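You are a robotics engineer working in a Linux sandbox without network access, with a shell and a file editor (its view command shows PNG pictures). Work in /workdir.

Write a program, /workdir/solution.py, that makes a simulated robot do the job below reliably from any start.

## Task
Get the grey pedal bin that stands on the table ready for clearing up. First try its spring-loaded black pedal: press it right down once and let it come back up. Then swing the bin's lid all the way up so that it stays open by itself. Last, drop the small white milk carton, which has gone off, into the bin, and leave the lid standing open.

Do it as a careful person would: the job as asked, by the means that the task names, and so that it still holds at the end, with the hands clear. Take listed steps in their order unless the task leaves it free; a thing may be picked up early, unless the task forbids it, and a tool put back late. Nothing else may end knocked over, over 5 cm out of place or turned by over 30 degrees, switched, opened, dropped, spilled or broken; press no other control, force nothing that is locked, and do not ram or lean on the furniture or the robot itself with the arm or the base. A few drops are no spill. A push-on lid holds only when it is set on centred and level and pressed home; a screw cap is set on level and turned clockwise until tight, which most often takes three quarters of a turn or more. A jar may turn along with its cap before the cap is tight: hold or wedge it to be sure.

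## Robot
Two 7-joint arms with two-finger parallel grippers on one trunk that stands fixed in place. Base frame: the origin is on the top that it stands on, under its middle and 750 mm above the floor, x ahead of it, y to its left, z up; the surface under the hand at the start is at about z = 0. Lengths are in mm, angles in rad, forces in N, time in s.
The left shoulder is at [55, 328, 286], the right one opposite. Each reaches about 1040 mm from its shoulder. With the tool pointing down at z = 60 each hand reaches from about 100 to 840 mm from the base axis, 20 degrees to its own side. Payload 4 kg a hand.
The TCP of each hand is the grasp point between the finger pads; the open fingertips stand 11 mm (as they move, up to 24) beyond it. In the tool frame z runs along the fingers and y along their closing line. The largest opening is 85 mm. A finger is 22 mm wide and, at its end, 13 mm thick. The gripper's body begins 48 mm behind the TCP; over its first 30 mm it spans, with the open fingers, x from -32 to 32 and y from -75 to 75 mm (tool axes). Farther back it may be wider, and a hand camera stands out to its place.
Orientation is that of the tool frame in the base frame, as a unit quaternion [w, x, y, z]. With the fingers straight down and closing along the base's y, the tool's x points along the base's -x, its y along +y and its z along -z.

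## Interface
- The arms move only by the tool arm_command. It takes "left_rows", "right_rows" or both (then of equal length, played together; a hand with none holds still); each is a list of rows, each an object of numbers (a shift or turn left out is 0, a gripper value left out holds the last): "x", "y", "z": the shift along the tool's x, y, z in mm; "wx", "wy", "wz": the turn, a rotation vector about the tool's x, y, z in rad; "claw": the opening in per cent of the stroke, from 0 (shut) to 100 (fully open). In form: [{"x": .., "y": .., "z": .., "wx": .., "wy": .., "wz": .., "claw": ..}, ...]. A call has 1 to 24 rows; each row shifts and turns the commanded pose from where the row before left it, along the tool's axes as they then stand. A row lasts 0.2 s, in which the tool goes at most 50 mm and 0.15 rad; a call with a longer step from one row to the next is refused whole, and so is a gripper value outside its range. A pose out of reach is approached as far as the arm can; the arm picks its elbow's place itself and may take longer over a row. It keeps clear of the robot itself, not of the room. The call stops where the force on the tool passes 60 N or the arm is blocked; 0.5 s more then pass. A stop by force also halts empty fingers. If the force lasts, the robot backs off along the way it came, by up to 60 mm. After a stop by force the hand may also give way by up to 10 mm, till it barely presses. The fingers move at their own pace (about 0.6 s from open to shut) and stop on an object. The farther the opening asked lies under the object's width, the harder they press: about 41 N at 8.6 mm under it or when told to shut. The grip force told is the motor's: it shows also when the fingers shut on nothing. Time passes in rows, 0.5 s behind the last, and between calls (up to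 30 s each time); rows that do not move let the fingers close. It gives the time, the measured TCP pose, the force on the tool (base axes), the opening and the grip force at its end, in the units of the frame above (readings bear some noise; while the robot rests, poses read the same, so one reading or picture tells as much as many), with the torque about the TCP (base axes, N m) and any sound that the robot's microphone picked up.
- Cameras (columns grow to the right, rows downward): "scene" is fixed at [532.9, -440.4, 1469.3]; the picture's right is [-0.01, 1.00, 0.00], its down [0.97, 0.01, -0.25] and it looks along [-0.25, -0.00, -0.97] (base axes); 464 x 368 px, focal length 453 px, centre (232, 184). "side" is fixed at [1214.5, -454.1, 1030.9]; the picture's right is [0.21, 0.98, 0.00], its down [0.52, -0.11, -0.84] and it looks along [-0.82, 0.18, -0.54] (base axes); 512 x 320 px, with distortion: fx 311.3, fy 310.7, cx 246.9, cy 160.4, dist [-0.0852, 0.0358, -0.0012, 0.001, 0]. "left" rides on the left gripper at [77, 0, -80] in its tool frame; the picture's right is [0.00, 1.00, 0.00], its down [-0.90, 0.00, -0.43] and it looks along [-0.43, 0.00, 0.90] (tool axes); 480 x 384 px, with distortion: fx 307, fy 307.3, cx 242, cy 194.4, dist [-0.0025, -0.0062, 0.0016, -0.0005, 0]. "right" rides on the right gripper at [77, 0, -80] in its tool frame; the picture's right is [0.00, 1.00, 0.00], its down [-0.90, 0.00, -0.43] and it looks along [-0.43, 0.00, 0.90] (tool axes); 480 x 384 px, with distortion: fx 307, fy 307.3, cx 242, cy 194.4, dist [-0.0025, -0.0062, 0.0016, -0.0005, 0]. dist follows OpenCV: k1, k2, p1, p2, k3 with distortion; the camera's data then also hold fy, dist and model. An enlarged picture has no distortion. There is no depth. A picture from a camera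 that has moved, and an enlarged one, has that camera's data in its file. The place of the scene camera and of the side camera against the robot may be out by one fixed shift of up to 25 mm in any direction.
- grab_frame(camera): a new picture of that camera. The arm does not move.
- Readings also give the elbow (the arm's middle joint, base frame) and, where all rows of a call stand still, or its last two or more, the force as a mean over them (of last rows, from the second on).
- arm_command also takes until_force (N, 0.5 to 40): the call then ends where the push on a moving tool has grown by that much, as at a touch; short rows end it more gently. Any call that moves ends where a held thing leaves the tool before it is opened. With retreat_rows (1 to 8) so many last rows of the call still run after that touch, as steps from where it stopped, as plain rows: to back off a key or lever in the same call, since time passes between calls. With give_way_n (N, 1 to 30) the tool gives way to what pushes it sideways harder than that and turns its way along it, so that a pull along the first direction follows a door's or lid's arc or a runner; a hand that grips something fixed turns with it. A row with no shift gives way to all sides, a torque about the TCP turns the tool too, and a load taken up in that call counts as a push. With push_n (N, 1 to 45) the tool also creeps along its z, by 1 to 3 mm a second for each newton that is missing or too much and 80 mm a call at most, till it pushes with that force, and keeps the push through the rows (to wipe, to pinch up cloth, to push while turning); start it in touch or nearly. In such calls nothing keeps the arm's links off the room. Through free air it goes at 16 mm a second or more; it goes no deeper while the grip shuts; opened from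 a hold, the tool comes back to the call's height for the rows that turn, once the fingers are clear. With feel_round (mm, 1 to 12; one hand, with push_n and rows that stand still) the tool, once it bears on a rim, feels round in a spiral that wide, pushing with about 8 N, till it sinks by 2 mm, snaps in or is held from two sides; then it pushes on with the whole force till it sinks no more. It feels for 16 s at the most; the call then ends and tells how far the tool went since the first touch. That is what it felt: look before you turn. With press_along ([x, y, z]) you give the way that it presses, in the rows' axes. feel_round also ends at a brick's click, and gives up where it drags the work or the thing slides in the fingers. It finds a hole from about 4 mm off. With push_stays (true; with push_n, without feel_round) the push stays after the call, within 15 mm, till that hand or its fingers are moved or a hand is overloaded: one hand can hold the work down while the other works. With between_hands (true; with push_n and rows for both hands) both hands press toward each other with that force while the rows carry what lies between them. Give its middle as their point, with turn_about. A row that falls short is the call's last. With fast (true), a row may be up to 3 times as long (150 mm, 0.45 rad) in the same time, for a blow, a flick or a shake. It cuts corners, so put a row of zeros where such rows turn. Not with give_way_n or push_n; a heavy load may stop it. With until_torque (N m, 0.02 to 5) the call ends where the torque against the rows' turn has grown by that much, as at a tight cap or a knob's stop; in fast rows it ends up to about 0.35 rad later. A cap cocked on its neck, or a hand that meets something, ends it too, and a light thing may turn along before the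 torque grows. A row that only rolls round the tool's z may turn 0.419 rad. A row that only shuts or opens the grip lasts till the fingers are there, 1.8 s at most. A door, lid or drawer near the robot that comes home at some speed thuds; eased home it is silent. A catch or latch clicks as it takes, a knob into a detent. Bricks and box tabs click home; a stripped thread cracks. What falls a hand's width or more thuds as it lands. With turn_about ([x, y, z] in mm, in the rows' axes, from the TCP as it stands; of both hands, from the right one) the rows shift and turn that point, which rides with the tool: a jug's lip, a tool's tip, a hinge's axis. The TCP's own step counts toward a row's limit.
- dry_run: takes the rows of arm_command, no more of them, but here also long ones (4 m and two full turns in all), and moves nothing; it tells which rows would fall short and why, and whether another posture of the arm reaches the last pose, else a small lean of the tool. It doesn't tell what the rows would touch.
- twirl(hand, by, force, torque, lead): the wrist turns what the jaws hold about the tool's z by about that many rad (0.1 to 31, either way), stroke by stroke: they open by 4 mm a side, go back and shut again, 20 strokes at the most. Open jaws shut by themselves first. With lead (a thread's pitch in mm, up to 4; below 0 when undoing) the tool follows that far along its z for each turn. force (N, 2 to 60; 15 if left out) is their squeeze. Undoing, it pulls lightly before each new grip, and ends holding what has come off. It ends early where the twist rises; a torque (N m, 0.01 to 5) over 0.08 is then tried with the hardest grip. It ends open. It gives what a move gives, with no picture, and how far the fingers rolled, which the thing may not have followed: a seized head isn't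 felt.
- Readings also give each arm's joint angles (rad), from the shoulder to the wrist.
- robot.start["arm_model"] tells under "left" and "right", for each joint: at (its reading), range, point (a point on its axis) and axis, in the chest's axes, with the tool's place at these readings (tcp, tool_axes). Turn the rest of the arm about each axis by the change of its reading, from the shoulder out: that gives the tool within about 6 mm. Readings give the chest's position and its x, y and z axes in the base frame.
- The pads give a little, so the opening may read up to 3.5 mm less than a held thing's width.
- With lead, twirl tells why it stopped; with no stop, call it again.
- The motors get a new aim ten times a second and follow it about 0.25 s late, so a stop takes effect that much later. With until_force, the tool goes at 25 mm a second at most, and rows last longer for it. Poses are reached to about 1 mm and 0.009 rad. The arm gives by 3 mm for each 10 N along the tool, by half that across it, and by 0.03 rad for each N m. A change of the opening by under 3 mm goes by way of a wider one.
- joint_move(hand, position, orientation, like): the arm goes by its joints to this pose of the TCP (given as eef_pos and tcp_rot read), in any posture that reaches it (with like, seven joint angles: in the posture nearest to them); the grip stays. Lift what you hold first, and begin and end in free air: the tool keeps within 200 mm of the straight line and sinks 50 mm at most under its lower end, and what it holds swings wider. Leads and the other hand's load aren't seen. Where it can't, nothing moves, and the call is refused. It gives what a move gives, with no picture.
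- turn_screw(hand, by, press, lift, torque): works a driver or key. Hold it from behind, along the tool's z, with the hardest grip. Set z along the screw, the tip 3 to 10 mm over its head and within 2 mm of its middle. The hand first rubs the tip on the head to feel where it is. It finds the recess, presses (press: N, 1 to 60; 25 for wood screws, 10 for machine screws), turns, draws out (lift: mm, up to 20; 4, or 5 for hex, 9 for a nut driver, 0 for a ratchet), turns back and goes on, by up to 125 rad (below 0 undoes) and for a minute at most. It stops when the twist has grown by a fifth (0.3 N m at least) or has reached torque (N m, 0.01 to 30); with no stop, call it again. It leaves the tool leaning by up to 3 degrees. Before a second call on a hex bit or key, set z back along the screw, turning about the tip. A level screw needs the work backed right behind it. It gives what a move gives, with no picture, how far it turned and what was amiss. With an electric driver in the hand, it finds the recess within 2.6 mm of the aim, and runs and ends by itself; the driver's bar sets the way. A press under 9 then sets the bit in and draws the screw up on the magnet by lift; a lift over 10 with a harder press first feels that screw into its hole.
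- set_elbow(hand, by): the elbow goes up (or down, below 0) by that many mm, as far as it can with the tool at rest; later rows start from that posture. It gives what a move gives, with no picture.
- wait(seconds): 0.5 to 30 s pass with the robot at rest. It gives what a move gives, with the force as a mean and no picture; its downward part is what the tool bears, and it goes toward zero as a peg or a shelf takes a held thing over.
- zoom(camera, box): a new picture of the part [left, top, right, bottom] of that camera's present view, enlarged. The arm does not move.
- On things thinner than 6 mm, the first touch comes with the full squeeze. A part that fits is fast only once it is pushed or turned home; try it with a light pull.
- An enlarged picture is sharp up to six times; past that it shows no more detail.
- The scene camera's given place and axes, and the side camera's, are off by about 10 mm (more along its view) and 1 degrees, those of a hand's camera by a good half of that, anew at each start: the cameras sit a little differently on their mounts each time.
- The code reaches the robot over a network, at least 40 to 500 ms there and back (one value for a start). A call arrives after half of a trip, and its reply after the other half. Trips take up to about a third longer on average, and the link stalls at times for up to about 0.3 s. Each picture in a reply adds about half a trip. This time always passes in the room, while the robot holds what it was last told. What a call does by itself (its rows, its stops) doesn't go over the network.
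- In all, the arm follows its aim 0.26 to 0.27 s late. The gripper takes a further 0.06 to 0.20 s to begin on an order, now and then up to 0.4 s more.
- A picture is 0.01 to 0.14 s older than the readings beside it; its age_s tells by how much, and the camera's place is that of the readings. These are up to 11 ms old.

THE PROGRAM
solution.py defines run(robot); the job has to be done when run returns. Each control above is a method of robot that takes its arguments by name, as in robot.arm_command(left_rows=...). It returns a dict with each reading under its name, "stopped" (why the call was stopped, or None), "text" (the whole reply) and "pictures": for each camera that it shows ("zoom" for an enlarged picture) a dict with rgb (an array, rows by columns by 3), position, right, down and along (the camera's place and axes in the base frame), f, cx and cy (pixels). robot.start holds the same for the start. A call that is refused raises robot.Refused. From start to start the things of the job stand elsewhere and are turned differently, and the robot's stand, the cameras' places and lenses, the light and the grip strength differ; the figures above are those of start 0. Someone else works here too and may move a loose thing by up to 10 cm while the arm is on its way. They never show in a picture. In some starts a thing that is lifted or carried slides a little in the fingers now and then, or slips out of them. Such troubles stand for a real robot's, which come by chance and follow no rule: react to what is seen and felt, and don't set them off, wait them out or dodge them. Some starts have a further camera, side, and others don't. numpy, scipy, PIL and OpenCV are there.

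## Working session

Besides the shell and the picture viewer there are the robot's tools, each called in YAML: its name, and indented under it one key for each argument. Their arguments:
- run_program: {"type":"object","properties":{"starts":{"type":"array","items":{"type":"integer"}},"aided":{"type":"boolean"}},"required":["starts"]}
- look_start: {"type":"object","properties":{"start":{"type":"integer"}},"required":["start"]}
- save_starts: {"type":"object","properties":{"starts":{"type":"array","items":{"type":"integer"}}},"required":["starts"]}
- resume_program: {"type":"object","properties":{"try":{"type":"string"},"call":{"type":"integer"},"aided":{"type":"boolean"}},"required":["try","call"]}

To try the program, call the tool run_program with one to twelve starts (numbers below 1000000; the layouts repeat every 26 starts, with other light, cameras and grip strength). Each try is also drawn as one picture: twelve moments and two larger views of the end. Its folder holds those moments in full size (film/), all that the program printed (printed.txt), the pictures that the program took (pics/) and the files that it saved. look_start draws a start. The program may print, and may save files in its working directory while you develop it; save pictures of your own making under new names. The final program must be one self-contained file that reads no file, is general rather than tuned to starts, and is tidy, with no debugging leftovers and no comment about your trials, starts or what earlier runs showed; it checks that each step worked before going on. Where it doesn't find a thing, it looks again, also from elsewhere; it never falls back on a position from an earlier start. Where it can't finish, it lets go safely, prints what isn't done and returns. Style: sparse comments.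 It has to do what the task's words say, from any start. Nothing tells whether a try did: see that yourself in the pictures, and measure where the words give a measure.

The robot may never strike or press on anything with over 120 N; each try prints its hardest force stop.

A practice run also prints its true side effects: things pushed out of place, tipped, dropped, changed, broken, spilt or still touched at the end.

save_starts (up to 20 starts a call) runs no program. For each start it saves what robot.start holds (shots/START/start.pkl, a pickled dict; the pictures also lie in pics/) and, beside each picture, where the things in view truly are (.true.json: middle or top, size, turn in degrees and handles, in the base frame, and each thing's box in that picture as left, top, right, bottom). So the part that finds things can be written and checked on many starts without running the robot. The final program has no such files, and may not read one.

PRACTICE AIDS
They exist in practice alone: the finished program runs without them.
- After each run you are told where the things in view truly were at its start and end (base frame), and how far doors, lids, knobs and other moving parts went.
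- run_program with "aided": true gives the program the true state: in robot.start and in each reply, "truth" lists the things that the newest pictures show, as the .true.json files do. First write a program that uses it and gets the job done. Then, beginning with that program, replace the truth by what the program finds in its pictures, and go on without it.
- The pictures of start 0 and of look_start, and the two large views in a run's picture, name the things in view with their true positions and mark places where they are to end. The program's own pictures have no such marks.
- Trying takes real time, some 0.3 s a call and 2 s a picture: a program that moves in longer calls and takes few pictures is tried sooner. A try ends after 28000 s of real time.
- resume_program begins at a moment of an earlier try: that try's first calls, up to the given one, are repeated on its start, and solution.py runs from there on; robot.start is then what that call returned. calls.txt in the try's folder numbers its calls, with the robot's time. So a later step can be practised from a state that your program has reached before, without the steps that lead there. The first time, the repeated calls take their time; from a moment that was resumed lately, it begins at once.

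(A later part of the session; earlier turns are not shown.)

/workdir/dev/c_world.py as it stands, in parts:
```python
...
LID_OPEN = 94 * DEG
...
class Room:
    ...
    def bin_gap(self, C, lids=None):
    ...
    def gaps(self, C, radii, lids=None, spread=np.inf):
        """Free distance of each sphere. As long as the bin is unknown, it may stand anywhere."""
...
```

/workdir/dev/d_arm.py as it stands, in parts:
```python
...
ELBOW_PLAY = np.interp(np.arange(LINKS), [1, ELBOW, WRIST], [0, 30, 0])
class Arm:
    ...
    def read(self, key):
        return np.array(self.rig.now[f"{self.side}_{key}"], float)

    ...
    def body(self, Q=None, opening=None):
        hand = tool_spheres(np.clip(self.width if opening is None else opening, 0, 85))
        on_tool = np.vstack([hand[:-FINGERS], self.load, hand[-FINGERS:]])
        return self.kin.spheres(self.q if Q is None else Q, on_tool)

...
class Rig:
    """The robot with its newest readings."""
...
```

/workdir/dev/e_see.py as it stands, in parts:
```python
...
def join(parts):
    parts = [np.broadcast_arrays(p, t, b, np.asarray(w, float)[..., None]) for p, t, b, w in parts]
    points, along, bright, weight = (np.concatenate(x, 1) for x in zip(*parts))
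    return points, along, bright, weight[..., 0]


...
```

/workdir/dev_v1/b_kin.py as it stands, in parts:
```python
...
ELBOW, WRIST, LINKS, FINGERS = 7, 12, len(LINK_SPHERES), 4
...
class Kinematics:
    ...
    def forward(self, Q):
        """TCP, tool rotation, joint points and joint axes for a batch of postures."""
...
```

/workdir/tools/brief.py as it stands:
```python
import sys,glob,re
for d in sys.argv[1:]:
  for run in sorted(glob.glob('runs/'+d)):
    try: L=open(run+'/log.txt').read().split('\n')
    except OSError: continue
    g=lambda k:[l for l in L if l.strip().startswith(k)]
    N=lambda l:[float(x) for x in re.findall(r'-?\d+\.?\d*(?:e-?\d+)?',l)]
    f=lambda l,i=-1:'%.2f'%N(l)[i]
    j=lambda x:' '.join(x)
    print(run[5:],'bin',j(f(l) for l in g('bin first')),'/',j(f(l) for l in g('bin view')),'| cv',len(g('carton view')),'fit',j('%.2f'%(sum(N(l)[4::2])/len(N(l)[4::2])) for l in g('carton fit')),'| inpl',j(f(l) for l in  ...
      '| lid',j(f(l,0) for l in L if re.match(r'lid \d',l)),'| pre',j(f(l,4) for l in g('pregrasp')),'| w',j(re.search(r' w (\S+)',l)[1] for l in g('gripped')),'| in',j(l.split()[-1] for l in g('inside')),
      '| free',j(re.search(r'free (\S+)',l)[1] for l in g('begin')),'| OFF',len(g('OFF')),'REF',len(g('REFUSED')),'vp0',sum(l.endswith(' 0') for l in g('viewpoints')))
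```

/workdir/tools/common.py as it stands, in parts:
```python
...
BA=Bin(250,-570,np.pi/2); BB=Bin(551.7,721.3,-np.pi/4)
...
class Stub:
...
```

run_program:
  starts: [189,185,194,178,173,175,176,177,179,180]

```text
start 189: the program ran to its end; ended at 215 s after 106 calls; force stops 0; side effects: none; picture: runs/025_start189/film.png
truly, at the start (base frame, mm): pedal middle [658.0, 615.0, 39.0], turned to -0.0 degrees (shut 0.0, open 6.0); pedal bin lid middle [552.0, 721.0, 363.0], turned to -0.0 degrees (shut 0.0, open 94.0); milk carton middle [718.0, 211.0, 64.0], turned -78.0 degrees; hook rig middle [430.0, 317.0, 0.0]; hook rig middle [406.0, 285.0, 0.0]; hook rig middle [437.0, 325.0, 0.0]; hook rig middle [475.0, 338.0, 0.0]; hook rig middle [482.0, 360.0, 0.0]; unsorted hook rig middle [302.0, -158.0, 0.0]
truly, at the end (base frame, mm): pedal middle [658.0, 615.0, 39.0], turned to -0.0 degrees (shut 0.0, open 6.0); pedal bin lid middle [447.0, 826.0, 474.0], turned to 94.0 degrees (shut 0.0, open 94.0); milk carton middle [600.0, 722.0, 53.0], turned -113.0 degrees; bin top [552.0, 721.0, 24.0], turned 45.0 degrees; unsorted hook rig middle [302.0, -158.0, 0.0]
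truly, parts that move: pedal turns from 0 (shut) to 6 (open) degrees: -0 at the start, -0 to 6.5 on the way, -0 at the end; pedal bin lid turns from 0 (shut) to 94 (open) degrees: -0 at the start, -0 to 94 on the way, 94 at the end; hook box lid turns from 0 (shut) to 160 (open) degrees: -0 at the start, -0 to -0 on the way, -0 at the end; kitchen scale tare button slides from 0 (shut) to 2 (open) mm: -0 at the start, -0 to -0 on the way, -0 at the end
let go at [532.7 705.5 358. ] 204.7 heard: thud
Done: the pedal was tried, the carton is in the bin and the lid stands open.
END t 214.4

start 185: the program ran to its end; ended at 210 s after 108 calls; force stops 0; side effects: none; picture: runs/025_start185/film.png
truly, at the start (base frame, mm): pedal middle [658.0, 615.0, 39.0], turned to -0.0 degrees (shut 0.0, open 6.0); pedal bin lid middle [552.0, 721.0, 363.0], turned to -0.0 degrees (shut 0.0, open 94.0); milk carton middle [663.0, 118.0, 63.0], turned 69.0 degrees; hook rig middle [430.0, 317.0, 0.0]; hook rig middle [406.0, 285.0, 0.0]; hook rig middle [437.0, 325.0, 0.0]; hook rig middle [475.0, 338.0, 0.0]; hook rig middle [482.0, 360.0, 0.0]; unsorted hook rig middle [302.0, -158.0, 0.0]
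truly, at the end (base frame, mm): pedal middle [658.0, 615.0, 39.0], turned to -0.0 degrees (shut 0.0, open 6.0); pedal bin lid middle [447.0, 826.0, 474.0], turned to 94.0 degrees (shut 0.0, open 94.0); milk carton middle [593.0, 734.0, 50.0], turned -110.0 degrees; bin top [552.0, 721.0, 24.0], turned 45.0 degrees; unsorted hook rig middle [302.0, -158.0, 0.0]
truly, parts that move: pedal turns from 0 (shut) to 6 (open) degrees: -0 at the start, -0 to 6.5 on the way, -0 at the end; pedal bin lid turns from 0 (shut) to 94 (open) degrees: -0 at the start, -0 to 94 on the way, 94 at the end
let go at [544.7 720.9 356.2] 199.8 heard: thud
Done: the pedal was tried, the carton is in the bin and the lid stands open.
END t 209.9

start 194: the program ran to its end; ended at 182 s after 96 calls; force stops 0; side effects: none; picture: runs/025_start194/film.png
truly, at the start (base frame, mm): pedal middle [658.0, 615.0, 39.0], turned to -0.0 degrees (shut 0.0, open 6.0); pedal bin lid middle [552.0, 721.0, 363.0], turned to -0.0 degrees (shut 0.0, open 94.0); milk carton middle [650.0, 230.0, 65.0], turned 67.0 degrees; hook rig middle [430.0, 317.0, 0.0]; hook rig middle [406.0, 285.0, 0.0]; hook rig middle [437.0, 325.0, 0.0]; hook rig middle [475.0, 338.0, 0.0]; hook rig middle [482.0, 360.0, 0.0]; unsorted hook rig middle [302.0, -158.0, 0.0]
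truly, at the end (base frame, mm): pedal middle [658.0, 615.0, 39.0], turned to -0.0 degrees (shut 0.0, open 6.0); pedal bin lid middle [447.0, 826.0, 474.0], turned to 94.0 degrees (shut 0.0, open 94.0); milk carton middle [512.0, 697.0, 50.0], turned -62.0 degrees; bin top [552.0, 721.0, 24.0], turned 45.0 degrees; unsorted hook rig middle [302.0, -158.0, 0.0]
truly, parts that move: pedal turns from 0 (shut) to 6 (open) degrees: -0 at the start, -0 to 6.5 on the way, -0 at the end; pedal bin lid turns from 0 (shut) to 94 (open) degrees: -0 at the start, -0 to 94 on the way, 94 at the end
let go at [523.9 695.2 356.2] 170.9 heard: thud
Done: the pedal was tried, the carton is in the bin and the lid stands open.
END t 181.6

start 178: the program ran to its end; ended at 269 s after 138 calls; force stops 0; side effects: none; picture: runs/025_start178/film.png
truly, at the start (base frame, mm): pedal middle [250.0, -420.0, 39.0], turned to -0.0 degrees (shut 0.0, open 6.0); pedal bin lid middle [250.0, -569.0, 363.0], turned to -0.0 degrees (shut 0.0, open 94.0); milk carton middle [342.0, -303.0, 62.0], turned 139.0 degrees; spool of braid middle [330.0, 300.0, 11.0], turned -98.0 degrees; long wooden rule middle [410.0, 411.0, 2.0], turned 0.0 degrees; pedal bin middle [250.0, -570.0, 173.0], turned -180.0 degrees; sorting tray middle [530.0, 260.0, 18.0], turned -90.0 degrees; magnifying glass middle [320.0, 150.0, 9.0], turned -10.0 degrees; hook rig middle [555.0, -364.0, 0.0]; hook pouch middle [333.0, -131.0, 11.0]; hook rig middle [575.0, -353.0, 0.0]; empty pouch middle [505.0, -168.0, 2.0]
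truly, at the end (base frame, mm): pedal middle [250.0, -420.0, 39.0], turned to -0.0 degrees (shut 0.0, open 6.0); pedal bin lid middle [250.0, -718.0, 474.0], turned to 94.0 degrees (shut 0.0, open 94.0); milk carton middle [272.0, -580.0, 86.0], turned 123.0 degrees; spool of braid middle [330.0, 300.0, 11.0], turned -98.0 degrees; long wooden rule middle [410.0, 411.0, 2.0], turned 0.0 degrees; sorting tray middle [530.0, 260.0, 18.0], turned -90.0 degrees; magnifying glass middle [320.0, 150.0, 9.0], turned -10.0 degrees
truly, parts that move: pedal turns from 0 (shut) to 6 (open) degrees: -0 at the start, -0 to 6.5 on the way, -0 at the end; pedal bin lid turns from 0 (shut) to 94 (open) degrees: -0 at the start, -0 to 94 on the way, 94 at the end
let go at [ 499.4 -321.7  105.2] 91.5 
let go at [ 251.9 -554.3  360.7] 249.2 heard: thud
Done: the pedal was tried, the carton is in the bin and the lid stands open.
END t 268.9

start 173: the program ran to its end; ended at 188 s after 97 calls; force stops 0; side effects: none; picture: runs/025_start173/film.png
truly, at the start (base frame, mm): pedal middle [250.0, -420.0, 39.0], turned to -0.0 degrees (shut 0.0, open 6.0); pedal bin lid middle [250.0, -569.0, 363.0], turned to -0.0 degrees (shut 0.0, open 94.0); milk carton middle [608.0, -81.0, 63.0], turned -164.0 degrees; spool of braid middle [330.0, 300.0, 11.0], turned -98.0 degrees; long wooden rule middle [410.0, 411.0, 2.0], turned 0.0 degrees; pedal bin middle [250.0, -570.0, 173.0], turned -180.0 degrees; sorting tray middle [530.0, 260.0, 18.0], turned -90.0 degrees; magnifying glass middle [320.0, 150.0, 9.0], turned -10.0 degrees; hook rig middle [555.0, -364.0, 0.0]; hook pouch middle [333.0, -131.0, 11.0]; hook rig middle [575.0, -353.0, 0.0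]; empty pouch middle [505.0, -168.0, 2.0]
truly, at the end (base frame, mm): pedal middle [250.0, -420.0, 39.0], turned to -0.0 degrees (shut 0.0, open 6.0); pedal bin lid middle [250.0, -718.0, 474.0], turned to 94.0 degrees (shut 0.0, open 94.0); milk carton middle [300.0, -539.0, 91.0], turned 145.0 degrees; bin top [250.0, -570.0, 24.0], turned -180.0 degrees; spool of braid middle [330.0, 300.0, 11.0], turned -98.0 degrees; long wooden rule middle [410.0, 411.0, 2.0], turned 0.0 degrees; sorting tray middle [530.0, 260.0, 18.0], turned -90.0 degrees; magnifying glass middle [320.0, 150.0, 9.0], turned -10.0 degrees
truly, parts that move: pedal turns from 0 (shut) to 6 (open) degrees: -0 at the start, -0 to 6.5 on the way, -0 at the end; pedal bin lid turns from 0 (shut) to 94 (open) degrees: -0 at the start, -0 to 94 on the way, 94 at the end
let go at [ 251.3 -550.1  358.5] 177.9 heard: thud
Done: the pedal was tried, the carton is in the bin and the lid stands open.
END t 188.0

start 175: the program ran to its end; ended at 231 s after 123 calls; force stops 0; side effects: none; picture: runs/025_start175/film.png
truly, at the start (base frame, mm): pedal middle [250.0, -420.0, 39.0], turned to -0.0 degrees (shut 0.0, open 6.0); pedal bin lid middle [250.0, -569.0, 363.0], turned to -0.0 degrees (shut 0.0, open 94.0); milk carton middle [621.0, 76.0, 62.0], turned 180.0 degrees; spool of braid middle [330.0, 300.0, 11.0], turned -98.0 degrees; long wooden rule middle [410.0, 411.0, 2.0], turned 0.0 degrees; pedal bin middle [250.0, -570.0, 173.0], turned -180.0 degrees; sorting tray middle [530.0, 260.0, 18.0], turned -90.0 degrees; magnifying glass middle [320.0, 150.0, 9.0], turned -10.0 degrees; hook rig middle [555.0, -364.0, 0.0]; hook pouch middle [333.0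, -131.0, 11.0]; hook rig middle [575.0, -353.0, 0.0]; empty pouch middle [505.0, -168.0, 2.0]
truly, at the end (base frame, mm): pedal middle [250.0, -420.0, 39.0], turned to -0.0 degrees (shut 0.0, open 6.0); pedal bin lid middle [250.0, -718.0, 474.0], turned to 94.0 degrees (shut 0.0, open 94.0); milk carton middle [301.0, -574.0, 86.0], turned 149.0 degrees; spool of braid middle [330.0, 300.0, 11.0], turned -98.0 degrees; long wooden rule middle [410.0, 411.0, 2.0], turned 0.0 degrees; sorting tray middle [530.0, 260.0, 18.0], turned -90.0 degrees; magnifying glass middle [320.0, 150.0, 9.0], turned -10.0 degrees
truly, parts that move: pedal turns from 0 (shut) to 6 (open) degrees: -0 at the start, -0 to 6.5 on the way, -0 at the end; pedal bin lid turns from 0 (shut) to 94 (open) degrees: -0 at the start, -0 to 94 on the way, 94 at the end
let go at [ 252.9 -548.2  358.9] 221.9 heard: thud
Done: the pedal was tried, the carton is in the bin and the lid stands open.
END t 230.8

start 176: the program ran to its end; ended at 211 s after 109 calls; force stops 0; side effects: none; picture: runs/025_start176/film.png
truly, at the start (base frame, mm): pedal middle [250.0, -420.0, 39.0], turned to -0.0 degrees (shut 0.0, open 6.0); pedal bin lid middle [250.0, -569.0, 363.0], turned to -0.0 degrees (shut 0.0, open 94.0); milk carton middle [462.0, -320.0, 62.0], turned 81.0 degrees; spool of braid middle [330.0, 300.0, 11.0], turned -98.0 degrees; long wooden rule middle [410.0, 411.0, 2.0], turned 0.0 degrees; pedal bin middle [250.0, -570.0, 173.0], turned -180.0 degrees; sorting tray middle [530.0, 260.0, 18.0], turned -90.0 degrees; magnifying glass middle [320.0, 150.0, 9.0], turned -10.0 degrees; hook rig middle [555.0, -364.0, 0.0]; hook pouch middle [333.0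, -131.0, 11.0]; hook rig middle [575.0, -353.0, 0.0]; empty pouch middle [505.0, -168.0, 2.0]
truly, at the end (base frame, mm): pedal middle [250.0, -420.0, 39.0], turned to -0.0 degrees (shut 0.0, open 6.0); pedal bin lid middle [250.0, -718.0, 474.0], turned to 94.0 degrees (shut 0.0, open 94.0); milk carton middle [312.0, -572.0, 91.0], turned 123.0 degrees; bin top [250.0, -570.0, 24.0], turned 180.0 degrees; spool of braid middle [330.0, 300.0, 11.0], turned -98.0 degrees; long wooden rule middle [410.0, 411.0, 2.0], turned 0.0 degrees; sorting tray middle [530.0, 260.0, 18.0], turned -90.0 degrees; magnifying glass middle [320.0, 150.0, 9.0], turned -10.0 degrees
truly, parts that move: pedal turns from 0 (shut) to 6 (open) degrees: -0 at the start, -0 to 6.5 on the way, -0 at the end; pedal bin lid turns from 0 (shut) to 94 (open) degrees: -0 at the start, -0 to 94 on the way, 94 at the end
let go at [ 463.4 -318.1  195.9] 149.9 stopped in row 10 (right hand): the held thing left the tool; the commanded pose is now the measured one
let go at [ 253.  -568.8  359.7] 198.5 heard: thud
Done: the pedal was tried, the carton is in the bin and the lid stands open.
END t 210.8

start 177: the program ran to its end; ended at 194 s after 94 calls; force stops 0; side effects: none; picture: runs/025_start177/film.png
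truly, at the start (base frame, mm): pedal middle [250.0, -420.0, 39.0], turned to -0.0 degrees (shut 0.0, open 6.0); pedal bin lid middle [250.0, -569.0, 363.0], turned to -0.0 degrees (shut 0.0, open 94.0); milk carton middle [491.0, -314.0, 62.0], turned 52.0 degrees; spool of braid middle [330.0, 300.0, 11.0], turned -98.0 degrees; long wooden rule middle [410.0, 411.0, 2.0], turned 0.0 degrees; pedal bin middle [250.0, -570.0, 173.0], turned -180.0 degrees; sorting tray middle [530.0, 260.0, 18.0], turned -90.0 degrees; magnifying glass middle [320.0, 150.0, 9.0], turned -10.0 degrees; hook rig middle [555.0, -364.0, 0.0]; hook pouch middle [333.0, -131.0, 11.0]; hook rig middle [575.0, -353.0, 0.0]; empty pouch middle [505.0, -168.0, 2.0]
truly, at the end (base frame, mm): pedal middle [250.0, -420.0, 39.0], turned to -0.0 degrees (shut 0.0, open 6.0); pedal bin lid middle [250.0, -718.0, 474.0], turned to 94.0 degrees (shut 0.0, open 94.0); milk carton middle [303.0, -556.0, 92.0], turned -59.0 degrees; bin top [250.0, -570.0, 24.0], turned 180.0 degrees; spool of braid middle [330.0, 300.0, 11.0], turned -98.0 degrees; long wooden rule middle [410.0, 411.0, 2.0], turned 0.0 degrees; sorting tray middle [530.0, 260.0, 18.0], turned -90.0 degrees; magnifying glass middle [320.0, 150.0, 9.0], turned -10.0 degrees
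truly, parts that move: pedal turns from 0 (shut) to 6 (open) degrees: -0 at the start, -0 to 6.5 on the way, -0 at the end; pedal bin lid turns from 0 (shut) to 94 (open) degrees: -0 at the start, -0 to 94 on the way, 94 at the end
let go at [ 252.4 -560.7  359.5] 185.9 heard: thud
Done: the pedal was tried, the carton is in the bin and the lid stands open.
END t 194.0

start 179: the program ran to its end; ended at 223 s after 97 calls; force stops 0; side effects: none; picture: runs/025_start179/film.png
truly, at the start (base frame, mm): pedal middle [250.0, -420.0, 39.0], turned to -0.0 degrees (shut 0.0, open 6.0); pedal bin lid middle [250.0, -569.0, 363.0], turned to -0.0 degrees (shut 0.0, open 94.0); milk carton middle [548.0, 21.0, 62.0], turned -43.0 degrees; spool of braid middle [330.0, 300.0, 11.0], turned -98.0 degrees; long wooden rule middle [410.0, 411.0, 2.0], turned 0.0 degrees; pedal bin middle [250.0, -570.0, 173.0], turned -180.0 degrees; sorting tray middle [530.0, 260.0, 18.0], turned -90.0 degrees; magnifying glass middle [320.0, 150.0, 9.0], turned -10.0 degrees; hook rig middle [555.0, -364.0, 0.0]; hook pouch middle [333.0, -131.0, 11.0]; hook rig middle [575.0, -353.0, 0.0]; empty pouch middle [505.0, -168.0, 2.0]
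truly, at the end (base frame, mm): pedal middle [250.0, -420.0, 39.0], turned to -0.0 degrees (shut 0.0, open 6.0); pedal bin lid middle [250.0, -718.0, 474.0], turned to 94.0 degrees (shut 0.0, open 94.0); milk carton middle [240.0, -615.0, 53.0], turned 139.0 degrees; spool of braid middle [330.0, 300.0, 11.0], turned -98.0 degrees; long wooden rule middle [410.0, 411.0, 2.0], turned 0.0 degrees; sorting tray middle [530.0, 260.0, 18.0], turned -90.0 degrees; magnifying glass middle [320.0, 150.0, 9.0], turned -10.0 degrees
truly, parts that move: pedal turns from 0 (shut) to 6 (open) degrees: -0 at the start, -0 to 6.5 on the way, -0 at the end; pedal bin lid turns from 0 (shut) to 94 (open) degrees: -0 at the start, -0 to 94 on the way, 94 at the end
let go at [ 222.8 -551.6  361.1] 209.0 heard: thud
Done: the pedal was tried, the carton is in the bin and the lid stands open.
END t 221.9

start 180: the program ran to its end; ended at 201 s after 106 calls; force stops 0; side effects: none; picture: runs/025_start180/film.png
truly, at the start (base frame, mm): pedal middle [250.0, -420.0, 39.0], turned to -0.0 degrees (shut 0.0, open 6.0); pedal bin lid middle [250.0, -569.0, 363.0], turned to -0.0 degrees (shut 0.0, open 94.0); milk carton middle [562.0, -11.0, 63.0], turned -63.0 degrees; spool of braid middle [330.0, 300.0, 11.0], turned -98.0 degrees; long wooden rule middle [410.0, 411.0, 2.0], turned 0.0 degrees; pedal bin middle [250.0, -570.0, 173.0], turned -180.0 degrees; sorting tray middle [530.0, 260.0, 18.0], turned -90.0 degrees; magnifying glass middle [320.0, 150.0, 9.0], turned -10.0 degrees; hook rig middle [555.0, -364.0, 0.0]; hook pouch middle [333.0, -131.0, 11.0]; hook rig middle [575.0, -353.0, 0.0]; empty pouch middle [505.0, -168.0, 2.0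]
truly, at the end (base frame, mm): pedal middle [250.0, -420.0, 39.0], turned to -0.0 degrees (shut 0.0, open 6.0); pedal bin lid middle [250.0, -718.0, 474.0], turned to 94.0 degrees (shut 0.0, open 94.0); milk carton middle [221.0, -609.0, 50.0], turned 127.0 degrees; bin top [250.0, -570.0, 24.0], turned -180.0 degrees; spool of braid middle [330.0, 300.0, 11.0], turned -98.0 degrees; long wooden rule middle [410.0, 411.0, 2.0], turned 0.0 degrees; sorting tray middle [530.0, 260.0, 18.0], turned -90.0 degrees; magnifying glass middle [320.0, 150.0, 9.0], turned -10.0 degrees
truly, parts that move: pedal turns from 0 (shut) to 6 (open) degrees: -0 at the start, -0 to 6.5 on the way, -0 at the end; pedal bin lid turns from 0 (shut) to 94 (open) degrees: -0 at the start, -0 to 94 on the way, 94 at the end; clip jaw turns from 0 (shut) to 24 (open) degrees: -0 at the start, -0 to -0 on the way, -0 at the end
let go at [ 262.6 -549.8  363. ] 189.1 heard: thud
Done: the pedal was tried, the carton is in the bin and the lid stands open.
END t 200.9
```

```bash
cd /workdir && python3 tools/brief.py '025*'
```

```text
025_start173 bin 0.85 / 0.81 0.84 | cv 4 fit 0.86 0.82 | inpl 0.73 0.75 | lid 0.79 0.75 | pre 0.68 | w 57.0 | in 3420 | free 21 19 87 30 | OFF 0 REF 0 vp0 0
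025_start175 bin 0.82 / 0.83 0.79 | cv 4 fit 0.78 0.84 | inpl 0.70 0.54 | lid 0.74 0.86 | pre 0.84 | w 57.3 | in 3776 | free 19 15 20 15 16 20 18 89 34 | OFF 0 REF 10 vp0 0
025_start176 bin 0.82 / 0.73 0.80 | cv 6 fit 0.88 0.85 0.86 | inpl 0.68 0.60 | lid 0.79 0.71 | pre 0.85 0.96 | w 56.8 56.6 | in 2380 | free 23 14 84 84 30 | OFF 0 REF 0 vp0 0
025_start177 bin 0.84 / 0.77 0.79 | cv 4 fit 0.88 0.79 | inpl 0.70 0.62 | lid 0.77 0.74 | pre 0.85 | w 57.2 | in 3776 | free 21 21 19 87 36 | OFF 2 REF 0 vp0 0
025_start178 bin 0.23 0.77 / 0.75 0.74 | cv 8 fit 0.83 0.84 0.94 0.86 | inpl 0.68 0.64 | lid 0.75 0.79 | pre 0.59 0.85 | w 57.3 57.1 | in 2984 | free 59 30 21 17 22 19 40 | OFF 0 REF 3 vp0 0
025_start179 bin 0.82 / 0.76 0.84 | cv 4 fit 0.76 0.89 | inpl 0.75 0.63 | lid 0.69 0.73 | pre 0.96 | w 56.9 | in 3588 | free 18 16 22 21 87 30 | OFF 0 REF 4 vp0 0
025_start180 bin 0.80 / 0.80 0.77 | cv 4 fit 0.83 0.87 | inpl 0.67 0.61 | lid 0.75 0.79 | pre 0.87 | w 57.2 | in 2968 | free 19 20 70 33 | OFF 1 REF 1 vp0 0
025_start185 bin 0.90 / 0.79 0.82 | cv 6 fit 0.84 0.83 | inpl 0.63 0.61 | lid 0.70 0.66 | pre 0.95 | w 56.9 | in 3948 | free 22 20 87 27 20 | OFF 0 REF 2 vp0 0
025_start189 bin 0.73 / 0.75 0.76 | cv 5 fit 0.76 0.69 | inpl 0.69 0.64 | lid 0.71 0.72 | pre 0.78 | w 57.4 | in 3844 | free 22 15 90 19 | OFF 0 REF 1 vp0 0
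025_start194 bin 0.76 / 0.80 0.64 | cv 4 fit 0.82 0.84 | inpl 0.67 0.55 | lid 0.69 0.71 | pre 0.87 | w 57.0 | in 3928 | free 24 19 90 24 | OFF 0 REF 0 vp0 0
```

```bash
cd /workdir && cat tools/hops.py; grep -h -e REFUSED -e '^OFF' runs/025*/log.txt | sed 's/it found no way there; nothing moved//' | cut -c1-170; grep -v -e viewpoints -e '  pedal' runs/025_start175/log.txt | cut -c1-150 | sed -n '18,75p'
```

```text
exec(open('tools/common.py').read())
import re
rows=[]
for d in sys.argv[1:]:
  for run in sorted(glob.glob('runs/'+d)):
    if not os.path.exists(run+'/views.pkl'): continue
    st,out=pickle.load(open(run+'/views.pkl','rb')); st['pictures']={}; rig=Rig(Stub(st)); side=[v['side'] for t,v in out if t=='inplace' or t=='carton'][0]
    last=None
    for l in open(run+'/log.txt'):
        l=l.strip()
        if l.startswith(('OFF None','hop None','REFUSED')) and l!=last:
            last=l; arm=[a for a in rig.arms if a.side==(l.split()[-1] if l[0]!='R' else side)][0]
            got,want=[np.array(x.split(),float) for x in re.findall(r'\[([^\]]*)\]',l)[:2]]
            o=[]
            for q in (want,got):
                C,r=arm.body(q); C=C[0]; upper,line=C[ELBOW]-C[1],unit(C[WRIST]-C[1]); perp=upper-(upper@line)*line; best=unit(UP-line*line[2])
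                o.append((np.degrees(np.arccos(unit(perp)@best)),C[ELBOW],np.linalg.norm(perp),line[2]))
            rows.append((o[0][0],o[1][0],np.linalg.norm(o[0][1]-o[1][1]),l[0]=='R',o[0][1][2],o[0][2],o[0][3],o[0][1][1]*(1 if arm.side=='right' else -1)))
r=np.array(rows,float); np.save('view/hops.npy',r)
for lo in range(0,130,10):
    m=(r[:,0]>=lo)&(r[:,0]<lo+10); k=m&(r[:,3]==0)
    if k.any(): print(lo,m.sum(),'refused',int(r[m,3].sum()),'dev pct50/90/max',np.percentile(r[k,2],[50,90,100]).round(),'off',(r[k,2]>30).sum())
print(r[(r[:,2]>15)|(r[:,3]>0)].round(1))
  REFUSED [ 1.09  0.7   1.09  1.98 -0.24  1.49  0.39] [ 1.31  1.14  1.11  1.97  0.38  1.64 -0.56] 
  REFUSED [ 1.09  0.7   1.09  1.98 -0.24  1.49  0.39] [ 1.31  1.14  1.11  1.97  0.38  1.64 -0.56] 
  REFUSED [ 1.09  0.7   1.09  1.98 -0.24  1.49  0.39] [1.18 1.05 0.91 1.95 0.42 1.74 2.41] 
  REFUSED [ 1.09  0.7   1.09  1.98 -0.24  1.49  0.39] [1.18 1.05 0.91 1.95 0.42 1.74 2.41] 
  REFUSED [-1.84 -0.71 -2.38  1.78  0.31  1.62 -0.75] [-1.83 -1.08 -2.1   1.98  0.44  1.59 -0.64] 
  REFUSED [-1.84 -0.71 -2.38  1.78  0.31  1.62 -0.75] [-1.83 -1.08 -2.1   1.98  0.44  1.59 -0.64] 
  REFUSED [-1.84 -0.71 -2.38  1.78  0.31  1.62 -0.75] [-1.81 -1.37 -1.82  1.92  0.3   1.55 -0.31] 
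  REFUSED [-1.84 -0.71 -2.38  1.78  0.31  1.62 -0.75] [-1.81 -1.37 -1.82  1.92  0.3   1.55 -0.31] 
  REFUSED [ 0.7   0.65  0.14  2.09  0.45  1.49 -0.77] [ 1.57  1.11  1.    2.19  0.49  1.45 -0.77] 
  REFUSED [ 0.7   0.65  0.14  2.09  0.45  1.49 -0.77] [ 1.57  1.11  1.    2.19  0.49  1.45 -0.77] 
OFF None [-2.4  -0.83 -3.02  2.02  0.61  1.94 -1.33] [-1.71 -1.32 -1.86  1.99  0.34  1.48 -0.38] right
OFF None [-2.35 -0.96 -2.87  2.02  0.54  1.87 -1.19] [-2.05 -1.07 -2.44  2.01  0.47  1.71 -0.85] right
  REFUSED [1.24 0.91 1.1  2.05 0.23 1.43 2.44] [1.38 1.07 1.04 2.03 0.42 1.59 2.49] 
  REFUSED [1.24 0.91 1.1  2.05 0.23 1.43 2.44] [1.38 1.07 1.04 2.03 0.42 1.59 2.49] 
  REFUSED [ 1.21  0.6   2.12  1.41 -1.19  0.23  0.65] [ 1.18  0.73  1.87  1.41 -1.72 -0.48  0.87] 
  REFUSED [1.03 0.58 0.93 1.81 0.18 1.44 0.67] [ 1.46  1.29  1.24  2.04  0.34  1.51 -0.44] 
  REFUSED [1.03 0.58 0.93 1.81 0.18 1.44 0.67] [ 1.46  1.29  1.24  2.04  0.34  1.51 -0.44] 
  REFUSED [1.03 0.58 0.93 1.81 0.18 1.44 0.67] [ 1.4   1.12  1.11  2.02  0.4   1.58 -2.15] 
  REFUSED [1.03 0.58 0.93 1.81 0.18 1.44 0.67] [ 1.4   1.12  1.11  2.02  0.4   1.58 -2.15] 
OFF None [-1.46 -0.44 -1.42  1.59 -1.05 -0.72  2.11] [-1.49 -0.53 -1.34  1.59 -1.06 -0.62  2.01] right
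  REFUSED [-0.25  0.73 -0.76  1.41 -1.7  -0.54  1.15] [-0.48  0.62 -0.63  1.61 -1.34 -0.06  1.19] 
  REFUSED [ 1.99  0.18  1.07  1.77 -2.47 -1.04 -1.49] [ 2.09 -0.14  1.75  1.25 -2.55 -1.31 -1.02] 
  REFUSED [ 1.99  0.18  1.07  1.77 -2.47 -1.04 -1.49] [ 2.06 -0.15  1.71  1.25 -2.54 -1.32 -1.03] 
  REFUSED [ 0.3   1.    0.65  0.63 -0.65  1.59 -1.73] [-0.18  0.62  0.59  0.49 -0.2   1.56 -0.71] 
carton view 1 [621.  74.] ((27.0, 22.0, 62.0), array([621.  ,  74.  ,   0.  ,   1.68]))
carton fit [620.29  75.13  -1.22   1.56] [0.87 1.   0.68 1.  ]
  begin 882 177 free 19 cost 6.7 [0.23 0.44 0.31 2.05 0.2  1.27 1.57]
    hop None [ 0.43  0.52  0.44  1.77 -0.37  1.14  0.68] [ 0.44  0.52  0.46  1.77 -0.38  1.15  0.69] right
    hop None [0.21 0.44 0.3  2.05 0.21 1.27 1.56] [0.23 0.44 0.31 2.05 0.2  1.27 1.57] right
in place 0.7024763044795005
eased 
  begin 635 193 free 15 cost 2.4 [ 1.31  1.14  1.11  1.97  0.38  1.64 -0.56]
    hop None [ 1.09  0.7   1.09  1.98 -0.24  1.49  0.39] [ 1.12  0.73  1.16  1.98 -0.27  1.5   0.43] right
  REFUSED [ 1.09  0.7   1.09  1.98 -0.24  1.49  0.39] [ 1.31  1.14  1.11  1.97  0.38  1.64 -0.56] it found no way there; nothing moved
  REFUSED [ 1.09  0.7   1.09  1.98 -0.24  1.49  0.39] [ 1.31  1.14  1.11  1.97  0.38  1.64 -0.56] it found no way there; nothing moved
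  begin 635 185 free 20 cost 2.6 [1.18 1.05 0.91 1.95 0.42 1.74 2.41]
  REFUSED [ 1.09  0.7   1.09  1.98 -0.24  1.49  0.39] [1.18 1.05 0.91 1.95 0.42 1.74 2.41] it found no way there; nothing moved
  REFUSED [ 1.09  0.7   1.09  1.98 -0.24  1.49  0.39] [1.18 1.05 0.91 1.95 0.42 1.74 2.41] it found no way there; nothing moved
  begin 635 169 free 15 cost 1.8 [-1.83 -1.08 -2.1   1.98  0.44  1.59 -0.64]
    hop None [ 0.39  0.35  0.26  1.93 -0.11  1.52  0.12] [ 0.36  0.34  0.23  1.93 -0.11  1.52  0.1 ] right
    hop None [-0.09 -0.01 -0.36  1.89  0.03  1.55 -0.18] [-0.37 -0.01 -0.64  1.88  0.03  1.55 -0.18] right
    hop None [-1.11 -0.39 -1.49  1.83  0.16  1.58 -0.43] [-1.1  -0.36 -1.51  1.84  0.17  1.59 -0.47] right
    hop None [-1.84 -0.71 -2.38  1.78  0.31  1.62 -0.75] [-1.83 -0.71 -2.37  1.79  0.31  1.62 -0.75] right
  REFUSED [-1.84 -0.71 -2.38  1.78  0.31  1.62 -0.75] [-1.83 -1.08 -2.1   1.98  0.44  1.59 -0.64] it found no way there; nothing moved
  REFUSED [-1.84 -0.71 -2.38  1.78  0.31  1.62 -0.75] [-1.83 -1.08 -2.1   1.98  0.44  1.59 -0.64] it found no way there; nothing moved
  begin 635 165 free 16 cost 2.4 [-1.81 -1.37 -1.82  1.92  0.3   1.55 -0.31]
  REFUSED [-1.84 -0.71 -2.38  1.78  0.31  1.62 -0.75] [-1.81 -1.37 -1.82  1.92  0.3   1.55 -0.31] it found no way there; nothing moved
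  REFUSED [-1.84 -0.71 -2.38  1.78  0.31  1.62 -0.75] [-1.81 -1.37 -1.82  1.92  0.3   1.55 -0.31] it found no way there; nothing moved
  begin 635 163 free 20 cost 0.5 [ 1.57  1.11  1.    2.19  0.49  1.45 -0.77]
    hop None [-1.   -0.29 -1.51  1.89  0.34  1.56 -0.72] [-0.99 -0.26 -1.54  1.89  0.36  1.58 -0.76] right
    hop None [-0.12  0.2  -0.67  1.99  0.4   1.53 -0.76] [-0.14  0.2  -0.69  1.99  0.4   1.53 -0.76] right
    hop None [ 0.7   0.65  0.14  2.09  0.45  1.49 -0.77] [ 0.71  0.65  0.15  2.09  0.44  1.49 -0.77] right
  REFUSED [ 0.7   0.65  0.14  2.09  0.45  1.49 -0.77] [ 1.57  1.11  1.    2.19  0.49  1.45 -0.77] it found no way there; nothing moved
  REFUSED [ 0.7   0.65  0.14  2.09  0.45  1.49 -0.77] [ 1.57  1.11  1.    2.19  0.49  1.45 -0.77] it found no way there; nothing moved
  begin 635 160 free 18 cost 2.4 [ 1.3   1.01  1.09  1.96 -2.77 -1.65 -0.6 ]
    hop None [ 0.77  0.59  0.35  2.09 -0.07  0.86 -0.85] [ 0.78  0.59  0.37  2.09 -0.08  0.86 -0.85] right
    hop None [ 0.85  0.52  0.59  2.09 -0.6   0.23 -0.93] [ 0.85  0.52  0.59  2.1  -0.61  0.23 -0.92] right
    hop None [ 0.96  0.65  0.7   2.05 -1.17 -0.24 -0.81] [ 0.96  0.65  0.71  2.06 -1.15 -0.24 -0.84] right
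    hop None [ 1.06  0.77  0.82  2.01 -1.68 -0.72 -0.76] [ 1.07  0.78  0.83  2.02 -1.68 -0.71 -0.76] right
    hop None [ 1.16  0.89  0.92  1.97 -2.2  -1.19 -0.69] [ 1.18  0.9   0.95  1.97 -2.21 -1.17 -0.68] right
    hop None [ 1.27  1.01  1.04  1.94 -2.73 -1.65 -0.63] [ 1.28  1.03  1.08  1.93 -2.74 -1.64 -0.6 ] right
    hop None [ 1.28  0.98  1.04  1.96 -2.76 -1.67 -0.64] [ 1.3   1.01  1.09  1.96 -2.77 -1.65 -0.6 ] right
in place 0.5371448074537376
  lid 2 t 143.9 p [260.2, -421.9, 406.0] F [0.3, 0.3, -0.3] w 0.0 q [1.269, 0.77, 1.225, 2.018, -2.519, -1.628, -0.555] stop None | 
  lid 5 t 146.9 p [259.8, -470.8, 502.1] F [-0.2, 1.1, 0.9] w 0.0 q [1.323, 0.518, 1.388, 1.92, -2.279, -1.737, -0.415] stop None | 
  lid 8 t 149.9 p [260.4, -554.6, 569.4] F [-0.8, 1.5, 0.1] w 0.0 q [1.297, 0.312, 1.506, 1.798, -2.065, -1.73, -0.264] stop None | 
  lid 11 t 152.9 p [260.0, -657.7, 597.6] F [-0.8, 0.2, -0.1] w 0.0 q [1.016, 0.234, 1.471, 1.686, -1.974, -1.546, -0.136] stop None | 
  lid end t 156.7 p [260.5, -683.9, 596.0] F [0.7, 0.3, 0.5] w 0.0 q [0.894, 0.244, 1.435, 1.662, -1.99, -1.47, -0.101] stop stopped in row 16 (right 
    hop None [ 1.81  0.28  1.73  1.63 -2.18 -1.83  1.35] [ 1.8   0.3   1.74  1.63 -2.19 -1.82  1.36] right
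    hop None [ 2.37  0.36  1.96  1.56 -2.38 -1.91  2.88] [ 2.36  0.38  1.98  1.57 -2.39 -1.89  2.9 ] right
lid 0.7411399642644861 0.01765752881765366
    hop None [ 2.43 -0.11  1.73  1.7  -2.3  -1.31  2.64] [ 2.53 -0.06  1.88  1.7  -2.35 -1.27  2.69] right
    hop None [ 2.67 -0.52  1.76  1.84 -2.26 -0.65  2.46] [ 2.68 -0.49  1.8   1.84 -2.31 -0.62  2.5 ] right
     (27.0, 22.0, 62.0) 0.79 [620.29  75.13] 84.0
carton view 0 [620.29  75.13] ((27.0, 22.0, 62.0), array([620.29,  75.13,   0.  ,   1.47]))
    hop None [ 2.88 -0.59  1.9   2.06 -1.6  -0.55  2.81] [ 2.89 -0.56  1.94  2.06 -1.62 -0.51  2.83] right
     (27.0, 22.0, 62.0) 0.79 [620.29  75.13] 96.0
carton view 1 [620.29  75.13] ((27.0, 22.0, 62.0), array([620.29,  75.13,   0.  ,   1.68]))
carton fit [620.76  77.21  -2.59   1.57] [0.83 1.   0.86 1.  ]
  begin 165 139 free 89 cost 1.4 [ 0.78  0.98  0.45  0.6  -0.32  1.53 -0.54]
    hop None [ 2.45 -0.24  1.69  1.77 -1.35 -0.13  2.15] [ 2.44 -0.28  1.64  1.77 -1.37 -0.18  2.2 ] right
    hop None [ 2.04  0.04  1.42  1.49 -1.17  0.2   1.61] [ 2.    0.04  1.38  1.49 -1.15  0.2   1.59] right
```

```bash
cd /workdir && cat > tools/ref.py <<'E'
exec(open('tools/common.py').read())
import re,builtins
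print=builtins.print
rows=[]
for d in sys.argv[1:]:
  for run in sorted(glob.glob('runs/'+d)):
    if not os.path.exists(run+'/views.pkl'): continue
    st,out=pickle.load(open(run+'/views.pkl','rb')); st['pictures']={}; rig=Rig(Stub(st)); side=[v['side'] for t,v in out if t=='inplace' or t=='carton' or t=='near'][0]
    rig.room.bin=BA if side=='right' else BB; rig.room.spread=0
    arm=[a for a in rig.arms if a.side==side][0]; last=None; cur=None
    for l in open(run+'/log.txt'):
        l=l.strip()
        if l.startswith('lid end'): rig.room.lids=(LID_OPEN,)
        if l.startswith(('OFF None','hop None','REFUSED')):
            a,b=[np.array(x.split(),float) for x in re.findall(r'\[([^\]]*)\]',l)[:2]]
            if l[0]=='R': cur=a
            if cur is not None and l!=last and (l[0]=='R' or l.split()[-1]==side):
                Q=np.linspace(cur,b,15); g=arm.gaps(Q,opening=0); g[:,:LINKS]+=ELBOW_PLAY; C,r=arm.body(Q,0)
                bg=rig.room.bin_gap(C)-r; sg=1 if side=='right' else -1
                tcp=arm.kin.forward(Q)[0]
                rows.append([l[0]=='R',bg.min(),bg[-1].min(),g[:,2:].min(),g[:,2:].min(0).argmin()+2,70-(g[-1,0]-40)/8,*(C[-1,ELBOW]*[1,sg,1]),*(C[-1,WRIST]*[1,sg,1]),*(tcp[-1]*[1,sg,1]),np.abs(b-cur)[:6].max(),b[3],b[5],cur[5],sg])
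            last=l; cur=a
        elif not l.startswith(('viewpoints','begin','(','carton','bin')): cur=None
r=np.array(rows,float); np.save('view/ref.npy',r)
np.set_printoptions(precision=1,suppress=True,linewidth=220,threshold=10000)
print(len(r),r[:,0].sum()); print('ref binmin binend gap idx swivel elbow wrist tcp dq q4 q6 q6from side')
R=r[r[:,0]>0]; R=R[np.argsort(R[:,7])]
for x in R: print(' '.join('%5d'%v for v in x[1:15]),x[15:])
E
python3 tools/ref.py '018*' '02[0-5]*'
```

```text
1116 47.0
ref binmin binend gap idx swivel elbow wrist tcp dq q4 q6 q6from side
   61    63    61     3    22   271  -447   630   533  -369   475   794  -316   317 [ 0.5  1.6 -0.1 -0.5  1. ]
   99    99    99    19    11   233  -443   652   435  -613   821   585  -651   553 [ 0.7  0.5  1.7  1.6 -1. ]
  138   184   138    26    24   281  -393   638   508  -525   810   631  -659   560 [ 0.4  0.5  1.6  1.6 -1. ]
  150   171   150    26    21   274  -391   642   503  -516   818   623  -588   542 [ 0.4  0.5  1.7  1.6 -1. ]
  133   164   133    26    31   269  -384   646   479  -541   821   593  -651   555 [ 0.4  0.5  1.6  1.6 -1. ]
  137   145   137    26    32   258  -384   652   458  -550   829   584  -662   569 [ 0.4  0.6  1.6  1.6 -1. ]
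  134   148   134    27    16   249  -382   657   491  -524   799   607  -580   518 [ 0.4  0.7  1.6  1.6 -1. ]
  121   144   121    27    24   302  -380   626   548  -503   778   657  -623   514 [ 0.5  0.5  1.6  1.6 -1. ]
  295   295   191     8    14    97  -374   702   382  -278   795   566  -356   559 [ 0.6  1.2 -1.3 -1.  -1. ]
  297   297   191     8    12    97  -369   703   382  -275   795   568  -354   560 [ 0.7  1.2 -1.3 -1.  -1. ]
  431   431    67    12     6    58  -264   701   -21     5   842    49   290   743 [ 0.3  1.   0.9  0.7 -1. ]
  285   285   207    26    31   390  -231   527   703  -255   537   721  -208   232 [ 0.8  0.7  1.6  2.  -1. ]
  128   144   128    21    28   391  -219   520   662  -302   384   864  -532   427 [ 0.8  1.2 -0.8  0.  -1. ]
  128   149   128    21    28   391  -219   520   662  -299   382   868  -526   427 [ 0.8  1.2 -0.8  0.  -1. ]
  281   281   222     2    18   387  -216   525   671  -226   391   936  -366   467 [ 0.9  1.1 -0.8 -0.1 -1. ]
  273   273   222     2    17   387  -216   525   671  -223   390   933  -374   456 [ 1.   1.1 -0.8 -0.1 -1. ]
  286   286   208    26    51   389  -192   508   696  -255   538   722  -208   233 [ 0.7  0.8  1.6  2.  -1. ]
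   35    45    35    26    42   430  -172   410   707  -250   283   697  -557   317 [ 0.5  1.   1.4  1.1 -1. ]
  304   304   205    27    51   375  -171   515   681  -238   536   720  -208   230 [ 0.8  0.8  1.6  2.  -1. ]
   36    50    36    26    43   432  -171   402   712  -248   280   706  -553   328 [ 0.5  1.   1.4  1.1 -1. ]
   45    45    45    27    36   397  -153   465   634  -254   285   693  -557   316 [ 0.4  1.4  1.1  1.1 -1. ]
  108   109    94     7    41   205  -103   609   498   -18   684   516   132   414 [0.3 0.8 1.6 1.6 1. ]
   99    99   131     2    68   181   -71   595   445  -213   689   594  -431   851 [ 0.7  1.4 -0.5  0.2  1. ]
   40    41    40    27    35   187    -3   519   377   -68   277   259  -351   320 [0.5 2.  1.7 1.4 1. ]
   42    42    42    27    42   207     6   490   413   -88   272   257  -351   319 [0.7 1.9 1.7 1.5 1. ]
   43    43    43    26    51   206    22   464   436   -96   286   264  -351   318 [0.3 1.9 1.7 1.4 1. ]
   39    40    39    26    44   144    27   490   356   -63   276   255  -352   320 [0.6 2.  1.6 1.3 1. ]
   36    41    36    27    48   138    33   483   364   -62   286   258  -351   319 [0.2 2.  1.6 1.4 1. ]
   40    40    40    26    49   141    35   479   368   -65   286   257  -352   319 [0.4 2.  1.6 1.6 1. ]
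   37    43    37    26    62   225    35   412   466  -120   285   265  -352   320 [0.5 1.8 1.7 1.4 1. ]
   39    39    39    26    45    99    35   490   308   -59   275   236  -357   314 [0.5 2.1 1.5 1.4 1. ]
   40    40    40    26    45    88    36   490   300   -51   275   252  -355   312 [0.5 2.1 1.5 1.4 1. ]
   38    42    38    26    48   149    36   471   368   -66   271   257  -350   319 [0.4 2.  1.6 1.6 1. ]
   40    40    40    26    53   168    39   456   401   -79   282   260  -352   321 [0.6 2.  1.6 1.5 1. ]
   34    42    34    26    54   176    40   448   409   -81   277   264  -351   321 [0.7 1.9 1.6 1.  1. ]
   42    42    42    27    53   133    44   463   369   -63   285   259  -350   321 [0.5 2.  1.6 1.4 1. ]
   36    40    36    26    48    68    49   467   280   -50   258   251  -352   320 [0.9 2.2 1.4 1.5 1. ]
   42    42    42    27    61   187    50   412   429   -94   274   261  -350   322 [0.5 1.9 1.7 1.4 1. ]
   39    44    39    26    60   184    54   404   421   -89   257   263  -348   319 [0.6 1.9 1.7 1.4 1. ]
   34    35    34    26    57   131    55   440   364   -79   278   239  -360   318 [0.9 2.  1.5 1.  1. ]
   40    42    40    27    53   107    58   440   335   -57   257   258  -350   319 [0.5 2.  1.5 1.4 1. ]
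   44    46    35    19    59   101    59   440   351   -55   288   247  -342   339 [0.5 2.  1.6 1.4 1. ]
   41    41    17     6    64    38    69   416   298   -46   283   253  -350   320 [0.5 2.1 1.4 1.2 1. ]
   42    42    42    26    64   114    72   396   363   -65   263   256  -350   318 [0.7 2.  1.5 1.4 1. ]
   43    43    43    26    71   145    74   363   400   -79   264   262  -351   318 [0.7 1.9 1.6 1.6 1. ]
   44    44    44    26    70   144    74   363   397   -79   259   258  -349   317 [0.6 2.  1.6 1.2 1. ]
   41    41    41    27    71   112    79   367   372   -68   271   258  -351   319 [0.2 2.  1.5 1.7 1. ]
```

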